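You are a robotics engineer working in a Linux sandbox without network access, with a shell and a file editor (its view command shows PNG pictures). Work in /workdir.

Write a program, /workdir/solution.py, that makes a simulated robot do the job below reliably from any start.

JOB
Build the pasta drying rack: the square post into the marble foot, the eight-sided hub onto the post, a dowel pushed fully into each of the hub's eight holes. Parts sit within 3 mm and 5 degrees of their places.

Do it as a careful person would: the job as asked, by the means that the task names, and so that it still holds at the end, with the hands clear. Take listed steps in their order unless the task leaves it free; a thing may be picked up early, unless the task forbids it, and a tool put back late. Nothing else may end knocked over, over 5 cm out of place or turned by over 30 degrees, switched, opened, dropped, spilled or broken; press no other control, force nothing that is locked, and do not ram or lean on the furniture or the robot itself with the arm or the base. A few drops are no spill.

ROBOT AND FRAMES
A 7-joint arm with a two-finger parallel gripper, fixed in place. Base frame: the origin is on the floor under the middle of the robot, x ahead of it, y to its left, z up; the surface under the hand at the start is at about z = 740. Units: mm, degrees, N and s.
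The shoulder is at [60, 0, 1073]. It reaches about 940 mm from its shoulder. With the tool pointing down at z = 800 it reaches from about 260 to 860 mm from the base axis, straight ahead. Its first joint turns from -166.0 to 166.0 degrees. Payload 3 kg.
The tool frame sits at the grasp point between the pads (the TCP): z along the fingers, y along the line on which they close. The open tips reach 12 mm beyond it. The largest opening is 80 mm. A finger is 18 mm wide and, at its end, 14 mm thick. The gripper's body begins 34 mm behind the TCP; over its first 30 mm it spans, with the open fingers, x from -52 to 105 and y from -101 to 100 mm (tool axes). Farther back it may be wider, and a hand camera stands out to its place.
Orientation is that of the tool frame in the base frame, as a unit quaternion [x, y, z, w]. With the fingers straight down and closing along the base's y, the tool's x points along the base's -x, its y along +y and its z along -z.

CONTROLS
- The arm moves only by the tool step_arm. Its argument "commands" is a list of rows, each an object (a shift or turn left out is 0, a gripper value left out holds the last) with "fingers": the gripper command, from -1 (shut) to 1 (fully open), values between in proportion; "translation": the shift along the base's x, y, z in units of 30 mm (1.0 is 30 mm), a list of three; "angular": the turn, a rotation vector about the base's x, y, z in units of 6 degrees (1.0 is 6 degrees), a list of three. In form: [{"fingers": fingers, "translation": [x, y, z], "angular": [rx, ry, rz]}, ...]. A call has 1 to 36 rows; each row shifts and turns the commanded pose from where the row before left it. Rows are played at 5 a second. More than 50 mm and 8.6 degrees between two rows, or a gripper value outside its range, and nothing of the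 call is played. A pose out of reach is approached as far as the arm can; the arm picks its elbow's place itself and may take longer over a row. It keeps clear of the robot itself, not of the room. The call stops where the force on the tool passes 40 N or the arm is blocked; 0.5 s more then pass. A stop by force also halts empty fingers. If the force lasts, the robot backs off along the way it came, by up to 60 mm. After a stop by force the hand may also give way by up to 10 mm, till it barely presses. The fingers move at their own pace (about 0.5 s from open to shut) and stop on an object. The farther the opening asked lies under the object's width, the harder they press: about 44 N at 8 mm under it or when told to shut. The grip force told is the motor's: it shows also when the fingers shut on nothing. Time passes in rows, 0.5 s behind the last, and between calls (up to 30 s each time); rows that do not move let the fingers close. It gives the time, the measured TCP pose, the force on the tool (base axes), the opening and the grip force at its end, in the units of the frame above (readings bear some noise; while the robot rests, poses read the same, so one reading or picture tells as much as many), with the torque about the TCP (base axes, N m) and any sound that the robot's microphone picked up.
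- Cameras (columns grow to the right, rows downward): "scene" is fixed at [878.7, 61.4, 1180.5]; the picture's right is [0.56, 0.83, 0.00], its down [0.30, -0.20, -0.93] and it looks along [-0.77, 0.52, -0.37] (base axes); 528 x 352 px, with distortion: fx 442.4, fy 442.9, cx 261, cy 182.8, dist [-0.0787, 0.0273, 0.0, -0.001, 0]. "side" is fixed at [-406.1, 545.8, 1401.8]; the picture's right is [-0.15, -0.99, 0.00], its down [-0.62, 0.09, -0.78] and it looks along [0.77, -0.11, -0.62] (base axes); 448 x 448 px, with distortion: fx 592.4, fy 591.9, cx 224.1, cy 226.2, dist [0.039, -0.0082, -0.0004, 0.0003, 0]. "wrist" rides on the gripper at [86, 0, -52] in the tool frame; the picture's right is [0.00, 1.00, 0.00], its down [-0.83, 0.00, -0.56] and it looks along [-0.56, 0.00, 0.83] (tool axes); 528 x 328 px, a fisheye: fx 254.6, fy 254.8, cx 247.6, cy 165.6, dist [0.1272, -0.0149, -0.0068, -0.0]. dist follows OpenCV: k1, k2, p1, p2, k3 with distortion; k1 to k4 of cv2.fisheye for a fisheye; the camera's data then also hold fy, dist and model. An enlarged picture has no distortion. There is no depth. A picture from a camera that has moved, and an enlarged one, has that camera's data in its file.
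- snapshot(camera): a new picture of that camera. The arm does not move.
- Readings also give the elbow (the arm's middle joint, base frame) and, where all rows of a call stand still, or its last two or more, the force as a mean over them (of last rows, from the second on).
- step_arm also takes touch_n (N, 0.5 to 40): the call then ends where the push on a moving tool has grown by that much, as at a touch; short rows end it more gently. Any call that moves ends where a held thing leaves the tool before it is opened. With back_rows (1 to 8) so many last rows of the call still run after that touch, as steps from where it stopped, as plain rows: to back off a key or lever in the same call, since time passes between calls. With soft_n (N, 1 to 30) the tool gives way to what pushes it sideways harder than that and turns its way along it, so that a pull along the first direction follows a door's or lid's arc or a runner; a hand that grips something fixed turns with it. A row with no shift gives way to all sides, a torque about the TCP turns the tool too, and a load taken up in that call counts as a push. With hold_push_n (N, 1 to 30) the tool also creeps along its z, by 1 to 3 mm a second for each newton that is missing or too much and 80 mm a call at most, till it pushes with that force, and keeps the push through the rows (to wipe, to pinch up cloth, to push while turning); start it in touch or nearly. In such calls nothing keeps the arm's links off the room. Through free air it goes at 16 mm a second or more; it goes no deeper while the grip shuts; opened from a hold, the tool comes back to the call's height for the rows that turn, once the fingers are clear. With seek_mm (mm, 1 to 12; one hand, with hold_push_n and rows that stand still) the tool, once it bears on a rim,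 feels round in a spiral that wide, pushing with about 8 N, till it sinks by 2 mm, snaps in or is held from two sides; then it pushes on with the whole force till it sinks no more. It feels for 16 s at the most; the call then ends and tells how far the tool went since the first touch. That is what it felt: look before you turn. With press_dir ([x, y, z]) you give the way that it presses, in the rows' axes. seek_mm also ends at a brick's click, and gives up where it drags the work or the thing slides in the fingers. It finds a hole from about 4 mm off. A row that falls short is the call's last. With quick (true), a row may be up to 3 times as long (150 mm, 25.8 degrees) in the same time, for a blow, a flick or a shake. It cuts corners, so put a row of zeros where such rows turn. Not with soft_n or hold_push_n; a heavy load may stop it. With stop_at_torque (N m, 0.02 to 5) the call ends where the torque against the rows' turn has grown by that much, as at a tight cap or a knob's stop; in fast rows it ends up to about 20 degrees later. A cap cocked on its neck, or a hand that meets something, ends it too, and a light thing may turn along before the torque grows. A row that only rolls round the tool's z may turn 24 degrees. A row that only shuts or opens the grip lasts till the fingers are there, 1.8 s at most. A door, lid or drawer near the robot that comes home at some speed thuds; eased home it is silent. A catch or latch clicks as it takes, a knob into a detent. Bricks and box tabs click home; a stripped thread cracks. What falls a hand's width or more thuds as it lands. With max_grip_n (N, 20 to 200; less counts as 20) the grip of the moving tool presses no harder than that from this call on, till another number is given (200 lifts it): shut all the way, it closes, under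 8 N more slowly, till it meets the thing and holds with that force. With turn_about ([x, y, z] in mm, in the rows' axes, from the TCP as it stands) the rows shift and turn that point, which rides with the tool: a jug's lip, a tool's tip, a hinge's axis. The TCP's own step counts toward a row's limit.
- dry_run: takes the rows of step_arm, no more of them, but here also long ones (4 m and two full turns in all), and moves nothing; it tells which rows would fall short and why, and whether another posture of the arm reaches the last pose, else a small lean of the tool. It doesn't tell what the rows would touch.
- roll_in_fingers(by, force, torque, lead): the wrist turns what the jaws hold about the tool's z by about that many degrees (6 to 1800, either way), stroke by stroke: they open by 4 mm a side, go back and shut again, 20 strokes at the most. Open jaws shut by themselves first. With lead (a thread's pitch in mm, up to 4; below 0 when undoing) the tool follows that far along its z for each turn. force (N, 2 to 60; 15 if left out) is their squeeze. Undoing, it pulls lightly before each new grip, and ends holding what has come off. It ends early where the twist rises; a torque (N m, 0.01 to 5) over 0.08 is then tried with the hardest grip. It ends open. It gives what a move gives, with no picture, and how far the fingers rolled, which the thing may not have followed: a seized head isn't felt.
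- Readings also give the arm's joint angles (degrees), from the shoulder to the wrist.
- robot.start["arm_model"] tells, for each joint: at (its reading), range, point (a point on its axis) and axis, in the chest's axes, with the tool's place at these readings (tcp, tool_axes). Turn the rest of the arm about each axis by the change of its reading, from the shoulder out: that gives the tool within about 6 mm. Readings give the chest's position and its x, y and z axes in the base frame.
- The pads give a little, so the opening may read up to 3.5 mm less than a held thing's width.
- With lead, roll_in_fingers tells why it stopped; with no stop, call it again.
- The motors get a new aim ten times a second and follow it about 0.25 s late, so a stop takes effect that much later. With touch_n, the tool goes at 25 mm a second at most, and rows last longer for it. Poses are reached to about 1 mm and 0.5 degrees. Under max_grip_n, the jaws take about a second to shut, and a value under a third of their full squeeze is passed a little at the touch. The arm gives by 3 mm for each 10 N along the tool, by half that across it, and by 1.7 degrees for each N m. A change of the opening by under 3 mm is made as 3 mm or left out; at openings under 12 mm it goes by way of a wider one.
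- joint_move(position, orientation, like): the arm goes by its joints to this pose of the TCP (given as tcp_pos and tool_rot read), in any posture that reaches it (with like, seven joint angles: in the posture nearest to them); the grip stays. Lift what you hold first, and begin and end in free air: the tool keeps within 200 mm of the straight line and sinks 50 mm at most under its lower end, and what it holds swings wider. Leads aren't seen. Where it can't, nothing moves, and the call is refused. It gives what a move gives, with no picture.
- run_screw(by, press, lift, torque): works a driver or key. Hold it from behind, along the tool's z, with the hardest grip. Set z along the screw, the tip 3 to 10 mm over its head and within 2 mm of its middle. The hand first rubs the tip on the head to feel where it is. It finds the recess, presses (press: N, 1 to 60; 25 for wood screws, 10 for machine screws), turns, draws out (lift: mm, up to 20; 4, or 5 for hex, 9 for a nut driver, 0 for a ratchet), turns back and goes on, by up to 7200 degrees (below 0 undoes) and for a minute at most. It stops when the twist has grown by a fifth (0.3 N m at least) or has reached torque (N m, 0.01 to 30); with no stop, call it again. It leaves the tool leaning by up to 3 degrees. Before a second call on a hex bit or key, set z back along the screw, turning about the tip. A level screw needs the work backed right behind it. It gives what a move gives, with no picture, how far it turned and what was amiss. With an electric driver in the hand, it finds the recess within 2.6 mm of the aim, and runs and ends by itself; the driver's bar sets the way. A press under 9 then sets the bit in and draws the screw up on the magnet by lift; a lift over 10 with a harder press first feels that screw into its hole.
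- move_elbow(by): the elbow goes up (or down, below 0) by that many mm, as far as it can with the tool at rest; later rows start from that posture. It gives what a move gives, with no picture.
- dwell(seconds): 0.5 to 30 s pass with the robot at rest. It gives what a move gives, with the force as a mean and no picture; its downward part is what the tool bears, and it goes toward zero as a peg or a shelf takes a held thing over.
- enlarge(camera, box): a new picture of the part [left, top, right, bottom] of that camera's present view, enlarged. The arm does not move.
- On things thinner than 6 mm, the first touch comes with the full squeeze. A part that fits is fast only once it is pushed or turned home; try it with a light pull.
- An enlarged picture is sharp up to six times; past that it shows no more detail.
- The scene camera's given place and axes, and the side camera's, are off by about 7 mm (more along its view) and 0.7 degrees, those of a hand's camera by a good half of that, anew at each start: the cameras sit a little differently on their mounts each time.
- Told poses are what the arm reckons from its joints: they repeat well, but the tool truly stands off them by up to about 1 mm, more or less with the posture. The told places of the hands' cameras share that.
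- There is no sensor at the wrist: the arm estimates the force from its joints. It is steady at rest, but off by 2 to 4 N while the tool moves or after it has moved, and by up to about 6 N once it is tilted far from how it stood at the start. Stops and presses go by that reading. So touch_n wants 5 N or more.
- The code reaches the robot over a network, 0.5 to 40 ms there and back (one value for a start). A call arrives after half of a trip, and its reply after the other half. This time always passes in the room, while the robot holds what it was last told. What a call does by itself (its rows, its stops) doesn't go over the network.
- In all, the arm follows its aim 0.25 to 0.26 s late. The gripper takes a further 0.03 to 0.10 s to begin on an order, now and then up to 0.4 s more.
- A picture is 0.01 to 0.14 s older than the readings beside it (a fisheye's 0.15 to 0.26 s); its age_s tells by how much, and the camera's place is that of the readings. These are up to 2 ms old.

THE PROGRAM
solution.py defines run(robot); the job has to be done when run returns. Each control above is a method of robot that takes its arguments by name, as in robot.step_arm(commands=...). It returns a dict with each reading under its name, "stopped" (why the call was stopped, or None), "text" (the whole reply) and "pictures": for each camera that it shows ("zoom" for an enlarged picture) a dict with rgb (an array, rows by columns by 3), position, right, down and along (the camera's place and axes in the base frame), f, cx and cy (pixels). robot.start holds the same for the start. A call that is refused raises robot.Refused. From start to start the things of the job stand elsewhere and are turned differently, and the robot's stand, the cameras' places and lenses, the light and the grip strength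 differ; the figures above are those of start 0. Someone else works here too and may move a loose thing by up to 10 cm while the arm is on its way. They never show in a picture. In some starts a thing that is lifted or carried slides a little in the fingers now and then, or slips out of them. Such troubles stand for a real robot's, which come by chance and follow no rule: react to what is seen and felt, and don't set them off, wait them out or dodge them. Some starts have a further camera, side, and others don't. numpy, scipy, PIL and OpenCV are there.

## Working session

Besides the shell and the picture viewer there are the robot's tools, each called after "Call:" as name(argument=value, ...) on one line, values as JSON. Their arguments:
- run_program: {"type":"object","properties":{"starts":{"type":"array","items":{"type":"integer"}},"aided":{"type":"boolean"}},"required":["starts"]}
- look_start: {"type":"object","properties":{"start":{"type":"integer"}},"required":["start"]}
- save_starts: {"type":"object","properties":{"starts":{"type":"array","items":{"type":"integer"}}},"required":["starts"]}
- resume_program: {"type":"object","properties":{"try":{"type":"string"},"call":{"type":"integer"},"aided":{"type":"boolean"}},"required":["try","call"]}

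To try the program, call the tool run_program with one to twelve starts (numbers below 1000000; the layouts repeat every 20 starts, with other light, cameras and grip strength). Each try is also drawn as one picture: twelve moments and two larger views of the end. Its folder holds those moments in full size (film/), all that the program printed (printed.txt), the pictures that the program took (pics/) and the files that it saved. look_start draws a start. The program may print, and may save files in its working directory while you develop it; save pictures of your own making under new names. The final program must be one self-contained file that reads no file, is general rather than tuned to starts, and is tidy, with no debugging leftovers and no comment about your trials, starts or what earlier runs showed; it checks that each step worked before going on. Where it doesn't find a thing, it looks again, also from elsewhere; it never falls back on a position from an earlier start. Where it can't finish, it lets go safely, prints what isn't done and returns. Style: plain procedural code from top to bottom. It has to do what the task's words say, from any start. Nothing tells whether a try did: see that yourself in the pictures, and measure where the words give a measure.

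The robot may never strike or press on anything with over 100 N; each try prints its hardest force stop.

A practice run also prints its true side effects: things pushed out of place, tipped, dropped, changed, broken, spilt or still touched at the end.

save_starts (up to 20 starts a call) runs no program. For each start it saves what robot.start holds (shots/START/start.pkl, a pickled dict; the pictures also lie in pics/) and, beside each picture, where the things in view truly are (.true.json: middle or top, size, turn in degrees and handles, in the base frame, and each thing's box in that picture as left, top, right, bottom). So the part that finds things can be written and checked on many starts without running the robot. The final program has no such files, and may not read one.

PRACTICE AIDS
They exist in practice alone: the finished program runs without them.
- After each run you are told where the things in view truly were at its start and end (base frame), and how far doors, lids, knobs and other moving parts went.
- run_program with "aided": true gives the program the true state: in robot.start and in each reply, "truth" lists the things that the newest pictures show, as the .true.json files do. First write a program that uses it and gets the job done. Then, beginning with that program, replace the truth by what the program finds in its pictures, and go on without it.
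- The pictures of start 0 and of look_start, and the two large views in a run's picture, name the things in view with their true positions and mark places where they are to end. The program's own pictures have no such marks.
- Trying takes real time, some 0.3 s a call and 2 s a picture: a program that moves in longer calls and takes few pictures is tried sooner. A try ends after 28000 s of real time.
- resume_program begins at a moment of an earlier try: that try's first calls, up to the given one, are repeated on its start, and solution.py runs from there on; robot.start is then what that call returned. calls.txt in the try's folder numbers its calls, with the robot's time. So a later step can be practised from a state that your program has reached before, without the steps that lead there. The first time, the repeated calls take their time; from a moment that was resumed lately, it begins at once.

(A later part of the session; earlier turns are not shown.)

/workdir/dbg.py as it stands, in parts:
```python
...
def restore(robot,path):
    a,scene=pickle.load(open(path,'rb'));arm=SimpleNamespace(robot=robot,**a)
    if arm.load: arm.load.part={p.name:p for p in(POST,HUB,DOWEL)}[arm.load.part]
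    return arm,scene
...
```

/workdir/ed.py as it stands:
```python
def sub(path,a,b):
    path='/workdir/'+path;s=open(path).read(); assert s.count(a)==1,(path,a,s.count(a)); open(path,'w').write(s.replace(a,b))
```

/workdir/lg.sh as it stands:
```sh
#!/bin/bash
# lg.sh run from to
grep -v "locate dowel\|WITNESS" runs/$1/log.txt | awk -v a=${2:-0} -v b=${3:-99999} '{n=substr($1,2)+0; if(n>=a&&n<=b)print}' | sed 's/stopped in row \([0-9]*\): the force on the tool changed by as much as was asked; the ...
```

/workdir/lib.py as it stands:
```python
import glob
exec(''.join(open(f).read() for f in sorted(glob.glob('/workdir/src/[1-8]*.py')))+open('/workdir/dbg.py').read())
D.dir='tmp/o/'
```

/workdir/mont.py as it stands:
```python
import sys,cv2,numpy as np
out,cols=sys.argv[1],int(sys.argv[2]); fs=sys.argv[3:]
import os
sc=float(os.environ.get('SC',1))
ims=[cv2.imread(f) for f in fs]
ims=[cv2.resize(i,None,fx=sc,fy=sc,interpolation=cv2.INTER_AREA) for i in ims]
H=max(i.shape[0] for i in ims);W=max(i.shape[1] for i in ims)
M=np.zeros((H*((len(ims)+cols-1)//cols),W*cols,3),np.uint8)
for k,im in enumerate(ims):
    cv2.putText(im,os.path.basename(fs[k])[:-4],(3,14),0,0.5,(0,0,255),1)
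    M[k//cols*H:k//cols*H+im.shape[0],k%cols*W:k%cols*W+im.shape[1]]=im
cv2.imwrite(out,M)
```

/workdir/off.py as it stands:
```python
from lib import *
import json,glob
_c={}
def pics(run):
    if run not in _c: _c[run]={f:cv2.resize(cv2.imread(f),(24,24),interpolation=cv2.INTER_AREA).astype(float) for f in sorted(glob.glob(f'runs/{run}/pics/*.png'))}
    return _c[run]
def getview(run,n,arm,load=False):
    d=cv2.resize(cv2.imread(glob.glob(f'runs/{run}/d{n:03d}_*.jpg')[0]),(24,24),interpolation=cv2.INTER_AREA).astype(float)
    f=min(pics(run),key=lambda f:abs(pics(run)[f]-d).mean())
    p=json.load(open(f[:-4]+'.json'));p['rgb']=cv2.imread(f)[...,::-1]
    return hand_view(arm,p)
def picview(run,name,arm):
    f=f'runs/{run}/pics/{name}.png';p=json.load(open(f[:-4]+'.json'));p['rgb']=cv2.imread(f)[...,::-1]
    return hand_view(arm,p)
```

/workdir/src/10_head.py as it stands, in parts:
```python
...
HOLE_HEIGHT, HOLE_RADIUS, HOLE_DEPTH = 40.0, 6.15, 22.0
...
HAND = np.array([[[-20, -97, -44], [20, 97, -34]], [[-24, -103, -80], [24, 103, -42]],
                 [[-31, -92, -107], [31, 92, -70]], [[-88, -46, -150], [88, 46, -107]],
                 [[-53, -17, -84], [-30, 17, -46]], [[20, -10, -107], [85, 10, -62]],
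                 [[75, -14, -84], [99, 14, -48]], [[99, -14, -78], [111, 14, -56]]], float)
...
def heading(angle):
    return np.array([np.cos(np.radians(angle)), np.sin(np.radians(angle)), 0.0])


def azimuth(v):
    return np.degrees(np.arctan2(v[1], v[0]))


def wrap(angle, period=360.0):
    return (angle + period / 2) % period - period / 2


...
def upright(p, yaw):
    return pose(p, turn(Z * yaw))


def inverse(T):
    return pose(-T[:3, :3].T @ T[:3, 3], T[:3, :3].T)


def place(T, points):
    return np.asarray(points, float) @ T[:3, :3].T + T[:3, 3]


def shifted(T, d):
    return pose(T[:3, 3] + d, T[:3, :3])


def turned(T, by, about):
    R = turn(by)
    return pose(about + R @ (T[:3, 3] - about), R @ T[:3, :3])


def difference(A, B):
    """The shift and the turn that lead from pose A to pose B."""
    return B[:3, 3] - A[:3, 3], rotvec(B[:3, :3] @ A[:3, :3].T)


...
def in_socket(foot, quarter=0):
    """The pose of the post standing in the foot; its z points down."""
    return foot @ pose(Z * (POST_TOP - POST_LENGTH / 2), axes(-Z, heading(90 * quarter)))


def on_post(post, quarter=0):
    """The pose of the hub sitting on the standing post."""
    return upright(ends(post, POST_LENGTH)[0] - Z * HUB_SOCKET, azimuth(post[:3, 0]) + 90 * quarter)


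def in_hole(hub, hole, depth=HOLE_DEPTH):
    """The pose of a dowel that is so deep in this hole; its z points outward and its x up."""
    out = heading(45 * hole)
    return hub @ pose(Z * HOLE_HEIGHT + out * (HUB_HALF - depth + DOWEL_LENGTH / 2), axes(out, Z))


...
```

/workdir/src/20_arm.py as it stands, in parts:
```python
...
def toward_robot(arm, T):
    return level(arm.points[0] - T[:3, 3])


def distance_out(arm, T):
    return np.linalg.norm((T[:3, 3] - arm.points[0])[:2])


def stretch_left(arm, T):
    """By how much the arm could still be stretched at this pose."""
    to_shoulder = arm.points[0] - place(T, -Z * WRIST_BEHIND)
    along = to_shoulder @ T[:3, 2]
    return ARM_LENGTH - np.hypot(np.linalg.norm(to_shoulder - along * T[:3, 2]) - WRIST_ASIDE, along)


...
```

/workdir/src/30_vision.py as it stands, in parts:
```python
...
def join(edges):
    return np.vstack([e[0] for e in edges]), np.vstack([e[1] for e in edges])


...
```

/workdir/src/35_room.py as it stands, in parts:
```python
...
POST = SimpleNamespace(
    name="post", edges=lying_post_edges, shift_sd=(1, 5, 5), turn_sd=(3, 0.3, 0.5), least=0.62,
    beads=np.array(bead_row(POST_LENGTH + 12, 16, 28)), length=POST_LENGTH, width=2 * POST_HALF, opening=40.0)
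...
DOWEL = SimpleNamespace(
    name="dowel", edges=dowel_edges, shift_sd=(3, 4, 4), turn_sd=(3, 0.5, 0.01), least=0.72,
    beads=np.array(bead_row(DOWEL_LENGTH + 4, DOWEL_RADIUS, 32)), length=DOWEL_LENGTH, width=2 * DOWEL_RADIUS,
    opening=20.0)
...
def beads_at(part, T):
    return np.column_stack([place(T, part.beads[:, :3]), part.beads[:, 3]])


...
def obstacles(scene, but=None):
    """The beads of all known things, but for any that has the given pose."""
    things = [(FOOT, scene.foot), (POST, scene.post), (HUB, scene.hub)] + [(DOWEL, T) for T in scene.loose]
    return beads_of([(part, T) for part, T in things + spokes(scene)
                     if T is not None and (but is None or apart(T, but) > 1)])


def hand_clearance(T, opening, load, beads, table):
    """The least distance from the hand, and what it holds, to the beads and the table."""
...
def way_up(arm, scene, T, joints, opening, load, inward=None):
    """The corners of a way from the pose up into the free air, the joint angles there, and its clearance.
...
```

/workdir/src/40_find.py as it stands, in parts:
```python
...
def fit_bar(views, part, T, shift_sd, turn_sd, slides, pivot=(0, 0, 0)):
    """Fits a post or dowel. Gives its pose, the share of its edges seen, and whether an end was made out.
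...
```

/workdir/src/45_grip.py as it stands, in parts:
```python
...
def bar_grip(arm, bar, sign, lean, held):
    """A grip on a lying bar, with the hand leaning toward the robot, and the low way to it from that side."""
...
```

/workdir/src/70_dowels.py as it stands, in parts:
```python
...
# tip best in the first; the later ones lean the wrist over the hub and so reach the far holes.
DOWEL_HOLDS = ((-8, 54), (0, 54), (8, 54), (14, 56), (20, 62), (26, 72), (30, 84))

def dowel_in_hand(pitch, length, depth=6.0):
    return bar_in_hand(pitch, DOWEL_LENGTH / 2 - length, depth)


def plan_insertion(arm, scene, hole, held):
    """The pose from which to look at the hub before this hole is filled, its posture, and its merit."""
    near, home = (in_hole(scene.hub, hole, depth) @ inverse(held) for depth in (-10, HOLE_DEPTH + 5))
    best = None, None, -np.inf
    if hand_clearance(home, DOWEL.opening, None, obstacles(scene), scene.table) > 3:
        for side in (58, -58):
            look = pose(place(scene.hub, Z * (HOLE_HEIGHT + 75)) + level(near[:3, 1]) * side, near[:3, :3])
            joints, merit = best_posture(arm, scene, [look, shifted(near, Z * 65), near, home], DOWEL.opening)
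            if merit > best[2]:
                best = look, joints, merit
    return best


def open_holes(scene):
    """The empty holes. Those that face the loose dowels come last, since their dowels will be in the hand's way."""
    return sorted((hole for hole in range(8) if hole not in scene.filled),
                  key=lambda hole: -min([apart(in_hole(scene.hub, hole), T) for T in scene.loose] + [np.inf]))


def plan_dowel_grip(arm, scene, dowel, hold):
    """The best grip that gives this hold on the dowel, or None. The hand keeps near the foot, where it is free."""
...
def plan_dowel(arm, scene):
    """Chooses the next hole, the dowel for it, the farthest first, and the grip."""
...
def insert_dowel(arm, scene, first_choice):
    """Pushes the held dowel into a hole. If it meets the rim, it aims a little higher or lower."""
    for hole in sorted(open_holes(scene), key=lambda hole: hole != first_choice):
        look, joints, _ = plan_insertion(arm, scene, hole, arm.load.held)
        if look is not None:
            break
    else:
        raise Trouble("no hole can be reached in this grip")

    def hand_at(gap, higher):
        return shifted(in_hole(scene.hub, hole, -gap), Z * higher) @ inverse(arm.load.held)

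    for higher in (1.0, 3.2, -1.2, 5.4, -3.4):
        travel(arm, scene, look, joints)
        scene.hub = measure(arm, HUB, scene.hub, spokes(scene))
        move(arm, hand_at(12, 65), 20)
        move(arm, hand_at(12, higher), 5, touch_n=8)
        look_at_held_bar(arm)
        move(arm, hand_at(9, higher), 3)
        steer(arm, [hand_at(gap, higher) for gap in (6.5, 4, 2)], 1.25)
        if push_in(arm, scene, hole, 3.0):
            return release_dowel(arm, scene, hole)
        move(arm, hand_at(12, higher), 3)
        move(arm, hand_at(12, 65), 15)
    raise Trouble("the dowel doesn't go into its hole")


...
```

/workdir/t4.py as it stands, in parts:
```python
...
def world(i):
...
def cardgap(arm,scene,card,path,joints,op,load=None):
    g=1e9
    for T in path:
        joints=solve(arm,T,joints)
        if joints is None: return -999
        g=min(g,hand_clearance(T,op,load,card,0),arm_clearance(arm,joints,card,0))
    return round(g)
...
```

```bash
cd /workdir; python3 t7.py | cut -c1-110; cat > t15.py <<'E'
from off import *
run='019_start13'
arm,scene=restore(None,f'runs/{run}/state_0065_stand_post.pkl')
for ns in((26,27),(29,30),(40,41),(53,54)):
    vs=[getview(run,n,arm) for n in ns]
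    for v in vs: v.beads=v.beads[:0]
    tcp=vs[0].tcp;before=tcp@arm.load.held;gripped=Z*inverse(arm.load.held)[2,3]
    res=[]
    for pitch in(0,-4,-8,-12,4):
      for dz in(0,3,6):
        T0=shifted(turned(before,tcp[:3,1]*pitch,tcp[:3,3]),tcp[:3,2]*dz)
        for sd in((4,.5,4),(4,1.5,4)):
            T,q,_=fit_bar(vs,POST,T0,sd,(.5,4,.5),(-15,15),gripped);h=inverse(tcp)@T
            res.append((round(q,2),pitch,dz,sd[1],place(h,Z*120).round(1).tolist(),place(h,gripped).round(1).tolist(),difference(arm.load.held,h)[1].round(1).tolist()))
    res.sort(reverse=True);print(ns);print(*res[:4],sep='\n')
E
python3 t15.py; SC=1 python3 mont.py tmp/m.jpg 2 runs/019_start13/d027_held.jpg runs/019_start13/d030_held.jpg runs/019_start13/d040_held.jpg runs/019_start13/d041_held.jpg
```

```text
0 lean 6 tilt 0 len 165 depth 9 tail +1 v 333 stretch 51 own 5.5 up 46 31 card 64 9 5 q [ 78.  41. -12.  98.  
1 lean 12 tilt 0 len 150 depth 12 tail -1 v 355 stretch 16 own 4.5 up 42 24 card 89 33 26 q [ 51.  45.  -1.  9
2 lean 6 tilt 0 len 135 depth 9 tail -1 v 369 stretch 16 own 5.5 up 30 24 card 102 36 32 q [ 69.  45.  -1.  88
3 lean 6 tilt 0 len 150 depth 9 tail +1 v 405 stretch 24 own 5.5 up 38 25 card 119 56 52 q [ 69.  43.  -3.  92
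4 lean 0 tilt 20 len 183 depth 8 tail +1 v 354 stretch 44 own 6.1 up 53 24 card 135 71 58 q [ 77.  42. -15.  9
5 lean 6 tilt 0 len 120 depth 9 tail -1 v 400 stretch 17 own 5.5 up 33 34 card 114 48 45 q [ 67.  45.  -1.  89
6 lean 6 tilt 0 len 120 depth 9 tail -1 v 332 stretch 38 own 5.5 up 45 40 card 66 11 7 q [ 54.  41.  -1.  96. 
7 lean 3 tilt 10 len 137 depth 9 tail +1 v 321 stretch 17 own 5.7 up 48 17 card 76 14 11 q [ 73.  46. -13.  88
8 lean 0 tilt 20 len 123 depth 8 tail +1 v 323 stretch 126 own 6.1 up 58 20 card 85 32 19 q [ 71.  30. -15. 11
9 lean 15 tilt 0 len 150 depth 15 tail -1 v 328 stretch 6 own 6.1 up 56 29 card 65 12 5 q [ 56.  46.  -1.  89.
10 lean 6 tilt 0 len 120 depth 9 tail -1 v 390 stretch 75 own 5.5 up 32 26 card 104 39 35 q [ 64.  36.  -1. 10
11 lean 6 tilt 0 len 120 depth 9 tail -1 v 356 stretch 87 own 5.5 up 49 42 card 70 5 3 q [ 71.  35.  -1. 108. 
12 lean 9 tilt 0 len 120 depth 12 tail -1 v 396 stretch 17 own 6.7 up 32 22 card 115 49 45 q [ 70.  45.  -1.  
13 lean 15 tilt 0 len 135 depth 15 tail -1 v 354 stretch 7 own 2.1 up 46 25 card 85 29 20 q [ 59.  46.  -1.  8
14 lean 6 tilt 0 len 165 depth 9 tail +1 v 384 stretch 21 own 5.5 up 40 17 card 98 34 31 q [ 64.  44.  -0.  92
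15 lean 18 tilt 0 len 195 depth 15 tail -1 v 317 stretch 11 own 4.3 up 54 29 card 75 25 23 q [ 61.  46.  -3.  
16 lean 3 tilt 10 len 137 depth 9 tail +1 v 340 stretch 53 own 5.7 up 58 24 card 82 15 8 q [ 79.  40. -15.  99
17 lean 6 tilt 0 len 120 depth 9 tail -1 v 344 stretch 36 own 5.5 up 42 27 card 82 27 23 q [ 60.  42.  -1.  95
18 lean 12 tilt 0 len 120 depth 12 tail -1 v 350 stretch 6 own 4.1 up 54 16 card 89 31 23 q [ 62.  47.  -1.  8
19 lean 12 tilt 0 len 165 depth 12 tail +1 v 369 stretch 12 own 4.1 up 45 19 card 94 30 23 q [55. 45. -1. 91. 
(26, 27)
(np.float64(0.98), 4, 6, 1.5, [-132.8, 0.5, 41.8], [3.0, 0.3, 18.1], [-0.0, -0.1, -0.2])
(np.float64(0.98), 4, 6, 0.5, [-132.8, 0.5, 41.8], [3.0, 0.2, 18.1], [0.1, -0.1, -0.2])
(np.float64(0.98), 0, 3, 1.5, [-133.2, 0.5, 41.8], [2.7, 0.3, 18.1], [-0.0, -0.1, -0.2])
(np.float64(0.98), 0, 3, 0.5, [-133.2, 0.5, 41.8], [2.7, 0.2, 18.1], [0.1, -0.1, -0.2])
(29, 30)
(np.float64(0.97), 4, 6, 0.5, [-132.9, 0.8, 41.7], [3.0, 0.2, 18.2], [0.1, -0.2, -0.3])
(np.float64(0.97), 0, 0, 1.5, [-132.7, 0.8, 41.7], [3.2, 0.2, 18.2], [-0.0, -0.2, -0.3])
(np.float64(0.97), 0, 0, 0.5, [-132.7, 0.8, 41.7], [3.2, 0.2, 18.2], [0.1, -0.2, -0.3])
(np.float64(0.97), -8, 6, 1.5, [-135.5, 0.8, 42.2], [0.4, 0.3, 18.6], [-0.0, -0.2, -0.3])
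(40, 41)
(np.float64(0.99), 4, 0, 1.5, [-132.0, 0.7, 37.9], [4.5, 0.2, 18.2], [-0.0, -1.8, -0.3])
(np.float64(0.99), 0, 6, 1.5, [-134.3, 0.7, 38.2], [2.2, 0.2, 18.6], [-0.0, -1.8, -0.2])
(np.float64(0.99), 0, 6, 0.5, [-134.3, 0.7, 38.2], [2.2, 0.2, 18.6], [0.1, -1.8, -0.3])
(np.float64(0.99), -4, 3, 1.5, [-134.9, 0.7, 38.3], [1.6, 0.2, 18.6], [-0.0, -1.8, -0.2])
(53, 54)
(np.float64(0.98), 4, 6, 1.5, [-133.7, 0.6, 35.6], [3.1, 0.2, 18.5], [-0.0, -2.9, -0.2])
(np.float64(0.98), 4, 6, 0.5, [-133.7, 0.5, 35.6], [3.1, 0.2, 18.5], [0.1, -2.9, -0.2])
(np.float64(0.98), 4, 0, 1.5, [-132.3, 0.6, 35.4], [4.6, 0.2, 18.4], [-0.0, -2.9, -0.2])
(np.float64(0.98), 4, 0, 0.5, [-132.3, 0.5, 35.4], [4.6, 0.2, 18.4], [0.1, -2.9, -0.2])
```

View /workdir/tmp/m.jpg

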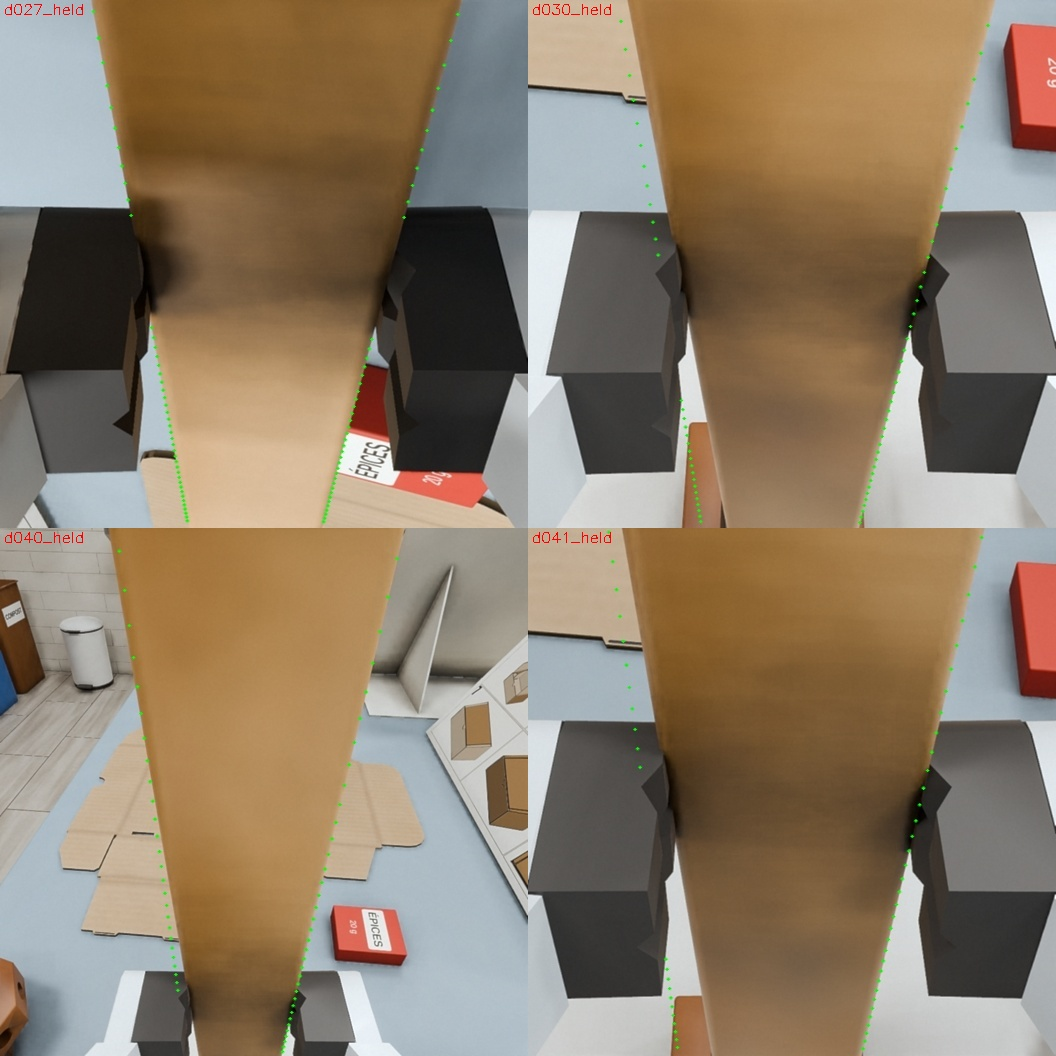

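```bash
cd /workdir; for r in 5 6 7 8 9 10 11 12 13 14 15 18; do echo "--- $r"; W=150 ./lg.sh 019_start$r | awk '/== mount_hub/{f=1} /== pick_dowel/{f=0} /== survey/{f=0} f' | grep -v "jump\|in hand\|== mount"; done; for r in 9 12 13 15 18; do echo "--- $r";  W=200 ./lg.sh 019_start$r | grep "PUSH\|TROUBLE" | grep -v "post didn" | head -9 | cut -c1-60; done
```

```text
--- 5
[123 166s]   post top [269.43 628.68 986.92] [268.8 628.1 866.9] z[-0.005, -0.004, -1.0] x43.9 q 0.79 d044 d045 TRUE  post [269.0, 630.0, 866.0] yaw 4
[132 182s]   pressed (15, 3) {} [ 269.2  629.7 1026.5] [ 0.6  -1.07 13.36]
[135 186s]   seat left -0.9 F [ 0.77 -0.28  1.33]
[138 190s]   locate hub [269.6 628.8 957.9] z[0.0, 0.004, 1.0] x44.1 moved [ 0.2  1.2 -0.5] q 0.95 d047 TRUE d hub [269.0, 629.0, 997.0] yaw 134.0 til
--- 6
[197 281s]   post top [369.28 540.33 987.33] [368.7 539.8 867.3] z[-0.005, -0.004, -1.0] x39.7 q 0.73 d050 d051 TRUE  post [370.0, 541.0, 866.0] yaw 1
[206 297s]   pressed (15, 3) {} [ 367.5  540.8 1027.1] [ 0.72  0.09 13.14]
[209 300s]   seat left -1.2 F [-0.07 -0.14  2.67]
[212 304s]   locate hub [369.5 540.1 957.9] z[0.006, 0.001, 1.0] x39.6 moved [ 0.6 -0.2  0.1] q 0.94 d053 TRUE d hub [370.0, 541.0, 997.0] yaw -140.0 
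--- 7
[109 153s]   post top [319.02 623.96 986.09] [319.2 623.9 866.1] z[0.001, -0.001, -1.0] x38.3 q 0.98 d036 d037 TRUE  post [319.0, 624.0, 866.0] yaw 12
[118 169s]   pressed (15, 3) {} [ 319.1  624.7 1025.9] [ 0.53 -1.28 13.22]
[121 172s]   seat left -0.8 F [ 0.56 -0.48 -0.1 ]
[124 176s]   locate hub [319.4 624.4 957.1] z[0.0, 0.004, 1.0] x38.1 moved [ 0.1  0.6 -0.7] q 0.88 d039 TRUE d hub [319.0, 624.0, 997.0] yaw -52.0 til
--- 8
[106 149s]   post top [323.97 491.72 986.63] [324.4 491.5 866.6] z[0.003, -0.002, -1.0] x52.4 q 0.69 d037 d038 TRUE  post [324.0, 492.0, 866.0] yaw 14
[115 165s]   pressed (15, 3) {} [ 324.2  491.9 1025.7] [ 0.24 -0.25 13.13]
[118 169s]   seat left -1.4 F [ 0.29  0.45 -0.04]
[121 173s]   locate hub [324.6 492.3 956.6] z[-0.001, 0.004, 1.0] x-37.7 moved [ 0.3 -0.1 -1.3] q 0.91 d040 TRUE d hub [324.0, 492.0, 997.0] yaw -38.0
--- 9
[255 358s]   post top [380.18 639.72 987.06] [380.2 639.9 867.1] z[0.0, 0.002, -1.0] x44.1 q 0.99 d061 d062 TRUE  post [380.0, 639.0, 866.0] yaw 135.0
[264 374s]   pressed (15, 3) {} [ 380.5  639.6 1026.9] [-1.69  0.94 13.14]
[267 377s]   seat left -1.3 F [-0.59  1.28  1.12]
[270 381s]   locate hub [380.1 640.  957.6] z[-0.0, 0.002, 1.0] x43.8 moved [-0.3  0.5 -0.2] q 0.88 d064 TRUE d hub [380.0, 639.0, 997.0] yaw -46.0 ti
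--- 10
[125 163s]   post top [308.55 563.62 987.88] [308.4 563.8 867.9] z[-0.001, 0.002, -1.0] x43.1 q 0.96 d046 d047 TRUE  post [309.0, 564.0, 866.0] yaw 13
[134 179s]   pressed (15, 3) {} [ 308.7  564.4 1027.2] [-0.53 -1.94 13.05]
[137 183s]   seat left -1.0 F [ 0.02 -0.28  1.01]
[140 187s]   locate hub [308.7 564.  958.5] z[0.001, 0.002, 1.0] x42.9 moved [ 0.1  0.1 -0.4] q 0.93 d049 TRUE d hub [309.0, 564.0, 997.0] yaw 133.0 t
--- 11
[110 155s]   post top [186.42 573.73 987.08] [186.4 573.9 867.1] z[-0.001, 0.001, -1.0] x49.2 q 0.97 d033 d034 TRUE  post [186.0, 573.0, 866.0] yaw 14
[119 171s]   pressed (15, 3) {} [ 185.6  574.  1026.9] [-1.79 -1.06 13.23]
[122 175s]   seat left -0.7 F [-1.12  0.4  -0.84]
[125 179s]   locate hub [186.4 573.7 958.2] z[0.0, 0.002, 1.0] x49.6 moved [0.  0.  0.1] q 0.92 d036 TRUE d hub [186.0, 573.0, 997.0] yaw 50.0 tilt 0
--- 12
[125 169s]   post top [261.08 663.94 987.46] [261.  664.2 867.5] z[-0.0, 0.002, -1.0] x27.9 q 0.96 d048 d049 TRUE  post [261.0, 665.0, 866.0] yaw 117.
[134 184s]   pressed (15, 3) {} [ 260.8  665.2 1025.9] [ 0.16 -0.92 12.94]
[138 189s]   seat left -2.0 F [0.7  1.66 1.23]
[141 193s]   locate hub [261.  664.7 957.1] z[-0.0, 0.002, 1.0] x27.4 moved [ 0.2  0.6 -0.5] q 0.98 d051 TRUE d hub [261.0, 665.0, 997.0] yaw 117.0 ti
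--- 13
[677 984s]   post top [387.92 641.41 988.05] [387.9 641.4 868.1] z[-0.0, 0.0, -1.0] x50.0 q 0.74 d139 d140 TRUE  post [388.0, 641.0, 866.0] yaw 140.0 
[686 1000s]   pressed (15, 3) {} [ 387.9  642.8 1026.9] [ 0.4  -0.82 13.09]
[689 1003s]   seat left -1.0 F [-0.62 -1.14  2.57]
[692 1008s]   locate hub [388.2 641.8 958.8] z[0.004, 0.001, 1.0] x49.9 moved [ 0.5 -0.7 -0.6] q 0.89 d142 TRUE d hub [388.0, 641.0, 997.0] yaw -40.0 
--- 14
[105 160s]   post top [305.84 636.24 988.12] [306.2 636.5 868.1] z[0.003, 0.002, -1.0] x39.8 q 0.78 d032 d033 TRUE  post [306.0, 636.0, 866.0] yaw 40.
[114 176s]   pressed (15, 3) {} [ 306.2  636.3 1026.7] [-1.2  -0.04 13.15]
[117 180s]   seat left -1.1 F [-0.12  1.21  1.9 ]
[120 183s]   locate hub [306.5 636.5 958.7] z[-0.005, 0.003, 1.0] x39.6 moved [ 0.3 -0.  -0.4] q 0.90 d035 TRUE d hub [306.0, 636.0, 997.0] yaw -140.0
--- 15
[101 151s]   post top [338.8  676.91 987.17] [338.8 677.2 867.2] z[-0.0, 0.002, -1.0] x54.6 q 0.94 d031 d032 TRUE  post [340.0, 676.0, 866.0] yaw 55.0
[110 167s]   pressed (15, 3) {} [ 339.6  675.9 1026.5] [ 0.4  -1.36 13.09]
[114 172s]   seat left -1.3 F [ 0.03 -0.77 -0.56]
[117 176s]   locate hub [338.6 676.8 957.4] z[0.001, 0.004, 1.0] x55.0 moved [-0.3  0.6 -1. ] q 0.89 d034 TRUE d hub [340.0, 675.0, 997.0] yaw -35.0 t
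--- 18
[150 199s]   post top [352.83 679.19 987.77] [352.9 679.8 867.8] z[0.0, 0.005, -1.0] x40.4 q 0.75 d052 d053 TRUE  post [353.0, 679.0, 866.0] yaw 130.0
[159 214s]   pressed (15, 3) {} [ 354.4  679.1 1027.9] [-0.65 -1.69 13.17]
[162 218s]   seat left -0.4 F [ 0.06 -0.21  1.53]
[165 222s]   locate hub [352.3 679.2 958.9] z[0.0, 0.001, 1.0] x40.6 moved [-0.9  0.3 -0.7] q 0.86 d055 TRUE d hub [353.0, 679.0, 997.0] yaw -139.0 ti
--- 9
[309 447s]   PUSH hole 2 dir 70 from [ 1.  -0.3  2.2] f0 3.0
[349 518s]   PUSH hole 3 dir 116 from [0.7 0.1 2.4] f0 1.8 1
[388 586s]   PUSH hole 4 dir 161 from [0.7 0.3 1.9] f0 1.2 1
[426 647s]   PUSH hole 7 dir -64 from [ 1.6 -0.8  1.4] f0 -0
[465 707s]   PUSH hole 6 dir -109 from [1.3 0.1 1.9] f0 0.7 
[505 773s]   PUSH hole 5 dir -154 from [ 0.9 -0.4  2.4] f0 0
[508 779s] !! TROUBLE no dowel lies where the hand can grip 
[551 798s] !! TROUBLE no dowel lies where the hand can grip 
[592 814s] !! TROUBLE no dowel lies where the hand can grip 
--- 12
[180 258s]   PUSH hole 3 dir 89 from [ 0.9 -0.5  2. ] f0 1.4
[221 328s]   PUSH hole 1 dir -1 from [1.6 0.1 2.3] f0 -0.5 1
[262 399s]   PUSH hole 4 dir 134 from [ 1.1 -0.2  2.2] f0 0.
[303 468s]   PUSH hole 0 dir -46 from [ 0.8 -0.2  2.1] f0 1.
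[345 536s]   PUSH hole 7 dir -91 from [1.1 0.1 1.9] f0 0.2 1
[383 596s]   PUSH hole 5 dir 179 from [0.9 0.1 1.2] f0 0.4 2
[423 660s]   PUSH hole 6 dir -136 from [ 1.1 -0.8  2.2] f0 0
[426 665s] !! TROUBLE no dowel lies where the hand can grip 
[488 688s] !! TROUBLE no dowel lies where the hand can grip 
--- 13
[730 1073s]   PUSH hole 2 dir 77 from [ 0.8 -0.4  1.8] f0 1.
[771 1144s]   PUSH hole 3 dir 122 from [1.  0.6 2. ] f0 1.2 
[811 1214s]   PUSH hole 4 dir 167 from [ 0.8 -0.4  2.1] f0 -
[851 1278s]   PUSH hole 7 dir -58 from [0.6 0.5 2.1] f0 0.8 
[890 1340s]   PUSH hole 6 dir -103 from [ 0.6 -0.4  2. ] f0 
[930 1405s]   PUSH hole 5 dir -148 from [ 1.1 -0.7  1.9] f0 
[933 1411s] !! TROUBLE no dowel lies where the hand can grip
[978 1436s] !! TROUBLE no dowel lies where the hand can grip
[1023 1458s] !! TROUBLE no dowel lies where the hand can gri
--- 15
[156 241s]   PUSH hole 2 dir 77 from [0.8 0.  1.8] f0 -0.3 1
[197 313s]   PUSH hole 3 dir 122 from [ 0.8 -0.3  2.2] f0 2.
[238 384s]   PUSH hole 4 dir 167 from [ 1.4 -0.2  2.4] f0 0.
[276 445s]   PUSH hole 7 dir -58 from [1.6 0.5 2.1] f0 0.1 1
[316 510s]   PUSH hole 6 dir -103 from [0.4 0.1 2.3] f0 0.4 
[356 574s]   PUSH hole 5 dir -148 from [ 0.8 -0.2  2. ] f0 1
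[359 579s] !! TROUBLE no dowel lies where the hand can grip 
[402 599s] !! TROUBLE no dowel lies where the hand can grip 
[443 613s] !! TROUBLE no dowel lies where the hand can grip 
--- 18
[203 288s]   PUSH hole 2 dir 64 from [ 1.4 -0.4  1.6] f0 -0.
[221 323s] !! TROUBLE the dowel slipped out of the fingers [
[306 420s]   PUSH hole 3 dir 108 from [ 1.7 -0.1  1.8] f0 -0
[346 489s]   PUSH hole 4 dir 153 from [1.3 0.6 2.4] f0 1.0 1
[386 553s]   PUSH hole 7 dir -72 from [ 1.2 -0.   1.6] f0 0.
[426 616s]   PUSH hole 5 dir -162 from [ 1.5 -0.6  2.5] f0 0
[466 682s]   PUSH hole 6 dir -117 from [ 0.9 -0.1  1.9] f0 0
[469 687s] !! TROUBLE no dowel lies where the hand can grip 
[540 720s] !! TROUBLE no dowel lies where the hand can grip 
```

```bash
cd /workdir; cat t4.py; cat > t16.py <<'E'
from lib import *
import sys
for r in (9,12,13,15,18):
    fs=sorted(glob.glob(f'runs/019_start{r}/state_*_pick_dowel.pkl'))
    arm,scene=restore(None,fs[0])
    print('start',r,'r hub %.0f'%distance_out(arm,scene.hub))
    for hole in range(8):
        d=wrap(azimuth(in_hole(scene.hub,hole)[:3,2])-azimuth(-toward_robot(arm,scene.hub)))
        if abs(d)>50: continue
        out=[]
        for hold in DOWEL_HOLDS:
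            held=dowel_in_hand(*hold)
            near,home=(in_hole(scene.hub,hole,depth)@inverse(held) for depth in(-10,HOLE_DEPTH+5))
            m=plan_insertion(arm,scene,hole,held)[2]
            n=sum(plan_dowel_grip(arm,scene,T,hold) is not None for T in scene.loose) if m>-1e9 else -1
            out.append('%s st %.0f/%.0f hc %.0f m %.0f n%d'%(hold,stretch_left(arm,near),stretch_left(arm,shifted(near,Z*65)),hand_clearance(home,20,None,obstacles(scene),740),m,n))
        print('  hole',hole,'dir %.0f'%d,' | '.join(out[3:]))
E
python3 t16.py
```

```text
from lib import *
from rect import truth
import time,sys
U=np.array([1,1,0])/2**.5;V=np.array([-1,1,0])/2**.5
pans={4:(590,-230),8:(490,-285),9:(638,-235),10:(540,-235),14:(590,-185),18:(635,-188),19:(637,-280)}
def world(i):
    st=pickle.load(open(f'shots/{i}/start.pkl','rb'));arm=connect(SimpleNamespace(start=st));t=truth(i)
    if 'whey pan' in t: o=np.array(t['whey pan'][0]['centre']);pu,pv=o@U,o@V
    else: pu,pv=pans[i]
    f,p,h=(t[n][0] for n in('marble foot','square post','eight-sided hub'))
    scene=SimpleNamespace(table=740.,foot=upright(f['centre'][:2]+[740],f['yaw']),hub=upright(h['centre'][:2]+[740],h['yaw']),post=pose(p['centre'],axes(heading(p['yaw']),Z)),loose=[pose(d['centre'],axes(heading(d['yaw']+90),Z)) for d in t['dowel']],filled=[])
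    card=[[u,139+.571*(z-740),z] for u in range(263,480,12) for z in range(740,1002,9)]+[[345,v,z] for z in range(740,940,10) for v in np.arange(139+.571*(z-740),315-.3*(z-740),10)]+[[172,-15,z] for z in range(740,966,8)]
    card=np.array([np.r_[(pu+u)*U+(pv+v)*V+Z*z,1] for u,v,z in card])
    return arm,scene,card,pu,pv
def cardgap(arm,scene,card,path,joints,op,load=None):
    g=1e9
    for T in path:
        joints=solve(arm,T,joints)
        if joints is None: return -999
        g=min(g,hand_clearance(T,op,load,card,0),arm_clearance(arm,joints,card,0))
    return round(g)
if __name__=='__main__':
  for i in range(20):
    arm,scene,card,pu,pv=world(i);t0=time.time()
    try: grip,joints,held,inward=plan_post_grip(arm,scene)
    except Trouble as e: print(i,e);continue
    H=backed(grip,80)
    corners,_,gap=way_up(arm,scene,H,joints,36,None,inward)
    g1=cardgap(arm,scene,card,straight(grip,H,20)+straight(H,corners[0],20)+straight(*corners,20),joints,36)
    post=scene.post;scene.post=None;load=SimpleNamespace(part=POST,held=held)
    L=shifted(grip,Z*70);c2,_,gap2=way_up(arm,scene,L,joints,24,load,inward)
    g2=cardgap(arm,scene,card,straight(grip,L,20)+straight(L,c2[0],20)+straight(*c2,20),joints,24,load)
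    k,q=plan_standing(arm,scene,held);low=in_socket(scene.foot,k,49)@inverse(held)
    print(i,'lean %.0f tilt %.0f len %.0f depth %.1f'%(np.degrees(np.arcsin(abs(grip[2,1])))/1,np.degrees(np.arcsin(held[2,2])),120-inverse(held)[2,3],place(held,Z*inverse(held)[2,3])[2]),'tail v%+d'%np.sign(grip[:3,0]@V),'v %.0f'%(grip[:3,3]@V-pv),'stretch %.0f'%stretch_left(arm,grip),'gaps %.0f %.0f card'%(gap,gap2),g1,g2,'stand',q.round(),'dir %.0f'%wrap(azimuth(low[:3,2])-azimuth(-toward_robot(arm,low))),cardgap(arm,scene,card,[shifted(low,Z*z) for z in range(0,300,30)],q,24),'%.1fs'%(time.time()-t0))
start 9 r hub 716
  hole 0 dir -20 (14, 56) st 29/15 hc -2 m -inf n-1 | (20, 62) st 43/30 hc -7 m -inf n-1 | (26, 72) st 52/41 hc -4 m -inf n-1 | (30, 84) st 52/42 hc 0 m -inf n-1
  hole 1 dir 25 (14, 56) st 30/17 hc -2 m -inf n-1 | (20, 62) st 44/32 hc -7 m -inf n-1 | (26, 72) st 53/42 hc -4 m -inf n-1 | (30, 84) st 53/43 hc 0 m -inf n-1
start 12 r hub 694
  hole 0 dir -46 (14, 56) st 62/47 hc -2 m -inf n-1 | (20, 62) st 74/60 hc -7 m -inf n-1 | (26, 72) st 82/69 hc -4 m -inf n-1 | (30, 84) st 82/71 hc 0 m -inf n-1
  hole 1 dir -1 (14, 56) st 46/33 hc -2 m -inf n-1 | (20, 62) st 61/49 hc -7 m -inf n-1 | (26, 72) st 71/60 hc -4 m -inf n-1 | (30, 84) st 70/61 hc 0 m -inf n-1
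  hole 2 dir 44 (14, 56) st 61/47 hc -2 m -inf n-1 | (20, 62) st 73/60 hc -7 m -inf n-1 | (26, 72) st 81/69 hc -4 m -inf n-1 | (30, 84) st 82/71 hc 0 m -inf n-1
start 13 r hub 721
  hole 0 dir -13 (14, 56) st 21/8 hc -2 m -inf n-1 | (20, 62) st 36/24 hc -7 m -inf n-1 | (26, 72) st 45/34 hc -4 m -inf n-1 | (30, 84) st 45/35 hc 0 m -inf n-1
  hole 1 dir 32 (14, 56) st 28/14 hc -2 m -inf n-1 | (20, 62) st 41/28 hc -7 m -inf n-1 | (26, 72) st 50/38 hc -4 m -inf n-1 | (30, 84) st 50/40 hc 0 m -inf n-1
start 15 r hub 732
  hole 0 dir -13 (14, 56) st 10/-3 hc -2 m -inf n-1 | (20, 62) st 25/13 hc -7 m -inf n-1 | (26, 72) st 34/23 hc -4 m -inf n-1 | (30, 84) st 33/24 hc 0 m -inf n-1
  hole 1 dir 32 (14, 56) st 17/3 hc -2 m -inf n-1 | (20, 62) st 30/18 hc -7 m -inf n-1 | (26, 72) st 39/28 hc -4 m -inf n-1 | (30, 84) st 39/29 hc 0 m -inf n-1
start 18 r hub 739
  hole 0 dir -26 (14, 56) st 7/-6 hc -2 m -inf n-1 | (20, 62) st 21/9 hc -7 m -inf n-1 | (26, 72) st 30/19 hc -4 m -inf n-1 | (30, 84) st 30/20 hc 0 m -inf n-1
  hole 1 dir 19 (14, 56) st 5/-8 hc -2 m -inf n-1 | (20, 62) st 19/7 hc -7 m -inf n-1 | (26, 72) st 28/17 hc -4 m -inf n-1 | (30, 84) st 28/18 hc 0 m -inf n-1
```

```bash
cd /workdir; cat > t17.py <<'E'
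from lib import *
arm,scene=restore(None,sorted(glob.glob('runs/019_start18/state_*_pick_dowel.pkl'))[0])
hole=1;print(wrap(azimuth(in_hole(scene.hub,hole)[:3,2])-azimuth(-toward_robot(arm,scene.hub))))
B=obstacles(scene)
for depth in (6,10):
  for pitch in(0,8,14,20,26,32,38,44):
    for length in range(50,140,2):
        held=dowel_in_hand(pitch,length,depth)
        near,home=(in_hole(scene.hub,hole,d)@inverse(held) for d in(-12,HOLE_DEPTH+5))
        hc=hand_clearance(home,20,None,B,740)
        if hc>1: break
    load=SimpleNamespace(part=DOWEL,held=held)
    b=beads_at(DOWEL,held);own=(np.linalg.norm(np.maximum(np.maximum(HAND[:,0]-b[:,None,:3],b[:,None,:3]-HAND[:,1]),0),axis=2)).min()-6
    g=[]
    for T in scene.loose:
        g.append(max(hand_clearance(bar_grip(arm,T,s,l,held).grip,20,None,obstacles(scene,T),740) for s in(1,-1) for l in(0,8)))
    print('depth',depth,'pitch',pitch,'len',length,'hc %.1f'%hc,'stretch near %.0f up25 %.0f up65 %.0f'%tuple(stretch_left(arm,shifted(near,Z*z)) for z in(0,25,65)),'own %.0f'%own,'pick gaps',np.round(g,1))
E
python3 t17.py
```

```text
18.855954047315265
depth 6 pitch 0 len 50 hc 12.0 stretch near -42 up25 -47 up65 -57 own 34 pick gaps [4.  3.9 3.9 3.9 3.9 4.  4.  3.9]
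depth 6 pitch 8 len 50 hc 3.9 stretch near -13 up25 -17 up65 -27 own 31 pick gaps [4.  3.9 3.9 3.9 3.9 4.  4.  3.9]
depth 6 pitch 14 len 68 hc 2.6 stretch near -9 up25 -13 up65 -21 own 28 pick gaps [4.  3.9 3.9 3.9 3.9 3.9 3.9 3.9]
depth 6 pitch 20 len 74 hc 2.7 stretch near 6 up25 2 up65 -6 own 25 pick gaps [3.1 3.1 3.1 3.1 3.1 3.2 3.1 3.5]
depth 6 pitch 26 len 80 hc 1.6 stretch near 18 up25 15 up65 8 own 18 pick gaps [1.8 1.8 1.8 1.8 1.8 1.9 1.9 3.5]
depth 6 pitch 32 len 96 hc 1.1 stretch near 20 up25 17 up65 11 own 10 pick gaps [0.5 0.4 0.4 0.4 0.5 0.4 0.4 3.5]
depth 6 pitch 38 len 106 hc 1.3 stretch near 24 up25 22 up65 17 own 2 pick gaps [-0.6 -0.6 -0.6 -0.7 -0.5 -0.6 -0.6  2.9]
depth 6 pitch 44 len 138 hc -12.1 stretch near 6 up25 4 up65 1 own -5 pick gaps [-1.6 -1.6 -1.6 -1.7 -1.6 -1.6 -1.5  1.5]
depth 10 pitch 0 len 50 hc 12.1 stretch near -43 up25 -48 up65 -58 own 38 pick gaps [4.  3.9 3.9 3.9 3.9 4.  4.  3.9]
depth 10 pitch 8 len 50 hc 7.8 stretch near -13 up25 -18 up65 -27 own 35 pick gaps [4.  3.9 3.9 3.9 3.9 4.  4.  3.9]
depth 10 pitch 14 len 50 hc 1.5 stretch near 9 up25 4 up65 -5 own 32 pick gaps [4.  3.9 3.9 3.9 3.9 4.  4.  3.9]
depth 10 pitch 20 len 74 hc 2.7 stretch near 7 up25 3 up65 -6 own 29 pick gaps [4.  3.9 3.9 3.9 3.9 3.9 3.9 3.9]
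depth 10 pitch 26 len 80 hc 1.6 stretch near 20 up25 16 up65 9 own 21 pick gaps [4.  3.9 3.9 3.9 3.9 3.9 3.9 3.9]
depth 10 pitch 32 len 88 hc 1.0 stretch near 29 up25 26 up65 20 own 13 pick gaps [3.3 3.3 3.3 3.3 3.3 3.4 3.4 3.5]
depth 10 pitch 38 len 106 hc 1.3 stretch near 26 up25 24 up65 19 own 6 pick gaps [1.6 1.6 1.6 1.6 1.6 1.7 1.7 3.5]
depth 10 pitch 44 len 138 hc -12.1 stretch near 8 up25 7 up65 3 own -2 pick gaps [0.5 0.3 0.3 0.3 0.5 0.4 0.3 3.6]
```

```bash
cd /workdir; python3 - <<'E'
from ed import sub
f='src/70_dowels.py'
sub(f,"DOWEL_HOLDS = ((-8, 54), (0, 54), (8, 54), (14, 56), (20, 62), (26, 72), (30, 84))","DOWEL_HOLDS = ((-8, 54), (0, 54), (8, 54), (14, 70), (20, 77), (26, 85), (32, 98))")
sub(f,'''def plan_insertion(arm, scene, hole, held):''','''def plan_insertion(arm, scene, hole, held, margin=2.0):''')
sub(f,"scene.table) > 3:\n        for side","scene.table) > margin:\n        for side")
sub(f,"plan_insertion(arm, scene, hole, arm.load.held)","plan_insertion(arm, scene, hole, arm.load.held, -2.0)")
E
cat > t18.py <<'E'
from t4 import *
import multiprocessing as mp
def one(a):
    i,seed=a
    arm,scene,card,pu,pv=world(i);t0=time.time();scene.filled={};scene.tried=[]
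    if seed:
        g=np.random.default_rng(seed*100+i);scene.foot=upright(scene.foot[:3,3]+heading(g.uniform(0,360))*g.uniform(20,60),g.uniform(0,90))
    scene.post=in_socket(scene.foot);scene.hub=on_post(scene.post)
    out=['%d r%.0f'%(i,distance_out(arm,scene.hub))]
    while scene.loose:
        try: hole,p=plan_dowel(arm,scene)
        except Trouble as e: out.append('FAIL '+str([round(wrap(azimuth(in_hole(scene.hub,h)[:3,2])-azimuth(-toward_robot(arm,scene.hub)))) for h in open_holes(scene)]));break
        scene.loose=[T for T in scene.loose if T is not p.bar]
        look,j,m=plan_insertion(arm,scene,hole,p.held,-2)
        load=SimpleNamespace(part=DOWEL,held=p.held)
        up=way_up(arm,scene,look,j,12,load)[2]
        near=in_hole(scene.hub,hole,-12)@inverse(p.held)
        cg=cardgap(arm,scene,card,[look,shifted(near,Z*65),near],j,12,load)
        out.append('%.0f:p%.0f m%.0f u%.0f c%d'%(wrap(azimuth(in_hole(scene.hub,hole)[:3,2])-azimuth(-toward_robot(arm,scene.hub))),np.degrees(np.arcsin(p.held[2,2])),m,up,cg))
        scene.filled[hole]=in_hole(np.eye(4),hole)
    return ' | '.join(out)+' %.0fs'%(time.time()-t0)
if __name__=='__main__':
    with mp.Pool(2) as p:
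        for s in p.map(one,[(i,int(sys.argv[1])) for i in (map(int,sys.argv[2:]) if sys.argv[2:] else range(20))],1): print(s)
E
python3 t18.py 0
```

```text
0 r641 | 66:p20 m17 u33 c137 | 21:p0 m16 u52 c132 | 111:p-8 m24 u35 c181 | -24:p0 m24 u40 c76 | -69:p-8 m24 u33 c39 | 156:p-8 m24 u53 c163 | -114:p-8 m24 u35 c94 | -159:p-8 m24 u53 c183 2s
1 r700 | 76:p0 m16 u33 c144 | 31:p8 m-1 u52 c117 | 121:p-8 m24 u35 c167 | -14:p14 m17 u48 c62 | 166:p-8 m25 u47 c150 | -59:p0 m22 u34 c32 | -104:p-8 m24 u33 c84 | -149:p-8 m24 u52 c172 2s
2 r687 | 55:p26 m14 u33 c112 | 100:p-8 m24 u33 c163 | 10:p8 m19 u48 c106 | -35:p8 m21 u52 c71 | 145:p-8 m24 u52 c166 | -80:p-8 m24 u32 c75 | -125:p-8 m24 u35 c113 | -170:p-8 m25 u48 c206 2s
3 r658 | 54:p26 m13 u34 c146 | 99:p-8 m24 u33 c210 | 9:p0 m20 u48 c155 | 144:p-8 m24 u53 c207 | -36:p0 m24 u52 c113 | -81:p-8 m24 u32 c91 | -171:p-8 m25 u49 c238 | -126:p-8 m24 u36 c146 2s
4 r647 | 81:p-8 m15 u33 c191 | 36:p-8 m2 u53 c194 | 126:p-8 m24 u36 c228 | -9:p0 m24 u48 c110 | -54:p-8 m24 u34 c51 | 171:p-8 m25 u48 c190 | -99:p-8 m24 u34 c98 | -144:p-8 m24 u55 c176 2s
5 r664 | 62:p26 m18 u57 c222 | 107:p-8 m24 u33 c209 | 17:p0 m17 u50 c158 | -28:p0 m24 u51 c104 | 152:p-8 m24 u52 c193 | -73:p-8 m24 u32 c62 | -163:p-8 m25 u50 c211 | -118:p-8 m24 u34 c120 2s
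6 r624 | 70:p14 m16 u35 c131 | 115:p-8 m24 u36 c177 | 25:p-8 m15 u50 c123 | -20:p-8 m25 u50 c85 | 160:p-8 m24 u51 c176 | -65:p-8 m24 u34 c77 | -110:p-8 m24 u36 c120 | -155:p-8 m24 u52 c213 2s
7 r676 | 62:p26 m17 u59 c183 | 17:p8 m15 u49 c102 | 107:p-8 m24 u33 c158 | -28:p8 m21 u53 c79 | 152:p-8 m24 u53 c155 | -73:p-8 m24 u32 c65 | -118:p-8 m24 u34 c101 | -163:p-8 m25 u49 c194 2s
8 r559 | 80:p0 m17 u40 c142 | 125:p-8 m24 u54 c181 | -10:p-8 m25 u54 c54 | 170:p-8 m25 u56 c143 | -55:p-8 m24 u54 c8 | -100:p-8 m24 u54 c67 | -145:p-8 m24 u55 c154 | FAIL [35] 3s
9 r715 | 72:p14 m17 u33 c141 | 117:p-8 m24 u34 c176 | 27:p14 m3 u51 c129 | -18:p20 m19 u50 c66 | -63:p8 m21 u34 c29 | 162:p-8 m25 u49 c155 | -108:p-8 m24 u58 c84 | -153:p-8 m24 u50 c173 2s
10 r616 | 67:p20 m19 u55 c192 | 22:p-8 m17 u50 c128 | 112:p-8 m24 u36 c175 | -23:p-8 m24 u50 c66 | -68:p-8 m24 u34 c41 | 157:p-8 m24 u51 c159 | -113:p-8 m24 u36 c93 | -158:p-8 m24 u51 c183 3s
11 r587 | 62:p20 m16 u56 c210 | 17:p-8 m20 u51 c146 | 107:p-8 m24 u56 c221 | -28:p-8 m24 u52 c82 | 152:p-8 m24 u53 c177 | -73:p-8 m24 u56 c52 | -118:p-8 m24 u57 c107 | -163:p-8 m25 u53 c197 2s
12 r695 | 44:p26 m5 u35 c117 | 89:p-8 m22 u33 c170 | -1:p14 m21 u46 c106 | 134:p-8 m24 u36 c216 | -46:p8 m21 u36 c57 | -91:p-8 m24 u33 c76 | 179:p-8 m25 u45 c153 | -136:p-8 m24 u36 c127 2s
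13 r720 | 77:p0 m17 u58 c195 | 32:p14 m-5 u52 c129 | 122:p-8 m24 u57 c184 | -13:p26 m21 u47 c60 | -58:p8 m18 u57 c12 | 167:p-8 m25 u47 c145 | -103:p-8 m24 u58 c70 | -148:p-8 m24 u52 c157 2s
14 r682 | 61:p26 m17 u56 c192 | 106:p-8 m24 u33 c175 | 16:p8 m15 u49 c121 | -29:p8 m21 u51 c84 | 151:p-8 m24 u51 c163 | -74:p-8 m24 u32 c51 | -119:p-8 m24 u34 c101 | -164:p-8 m25 u49 c191 2s
15 r731 | 78:p0 m17 u60 c207 | 33:p20 m-7 u49 c152 | 123:p-8 m24 u56 c189 | -12:p26 m14 u48 c76 | -57:p20 m21 u33 c11 | 168:p-8 m25 u47 c156 | -102:p-8 m24 u60 c70 | -147:p-8 m24 u52 c155 1s
16 r625 | 84:p-8 m16 u34 c169 | 39:p-8 m-3 u56 c181 | -6:p-8 m20 u48 c92 | 129:p-8 m24 u37 c209 | -51:p-8 m24 u35 c35 | 174:p-8 m25 u50 c167 | -96:p-8 m24 u34 c74 | -141:p-8 m24 u57 c149 2s
17 r613 | 64:p20 m17 u54 c221 | 109:p-8 m24 u36 c194 | 19:p-8 m19 u49 c132 | 154:p-8 m24 u55 c199 | -26:p-8 m24 u54 c79 | -71:p-8 m24 u34 c101 | -161:p-8 m24 u51 c236 | -116:p-8 m24 u36 c144 2s
18 r740 | 63:p26 m16 u32 c122 | 108:p-8 m24 u57 c192 | 18:p26 m5 u49 c116 | -27:p26 m9 u51 c60 | 153:p-8 m24 u50 c148 | -72:p14 m18 u57 c35 | -117:p-8 m24 u57 c84 | -162:p-8 m25 u48 c173 2s
19 r704 | 72:p8 m16 u60 c195 | 27:p8 m5 u52 c120 | 117:p-8 m24 u34 c171 | -18:p20 m21 u49 c65 | -63:p0 m24 u59 c36 | 162:p-8 m25 u48 c154 | -108:p-8 m24 u33 c88 | -153:p-8 m24 u52 c177 2s
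```

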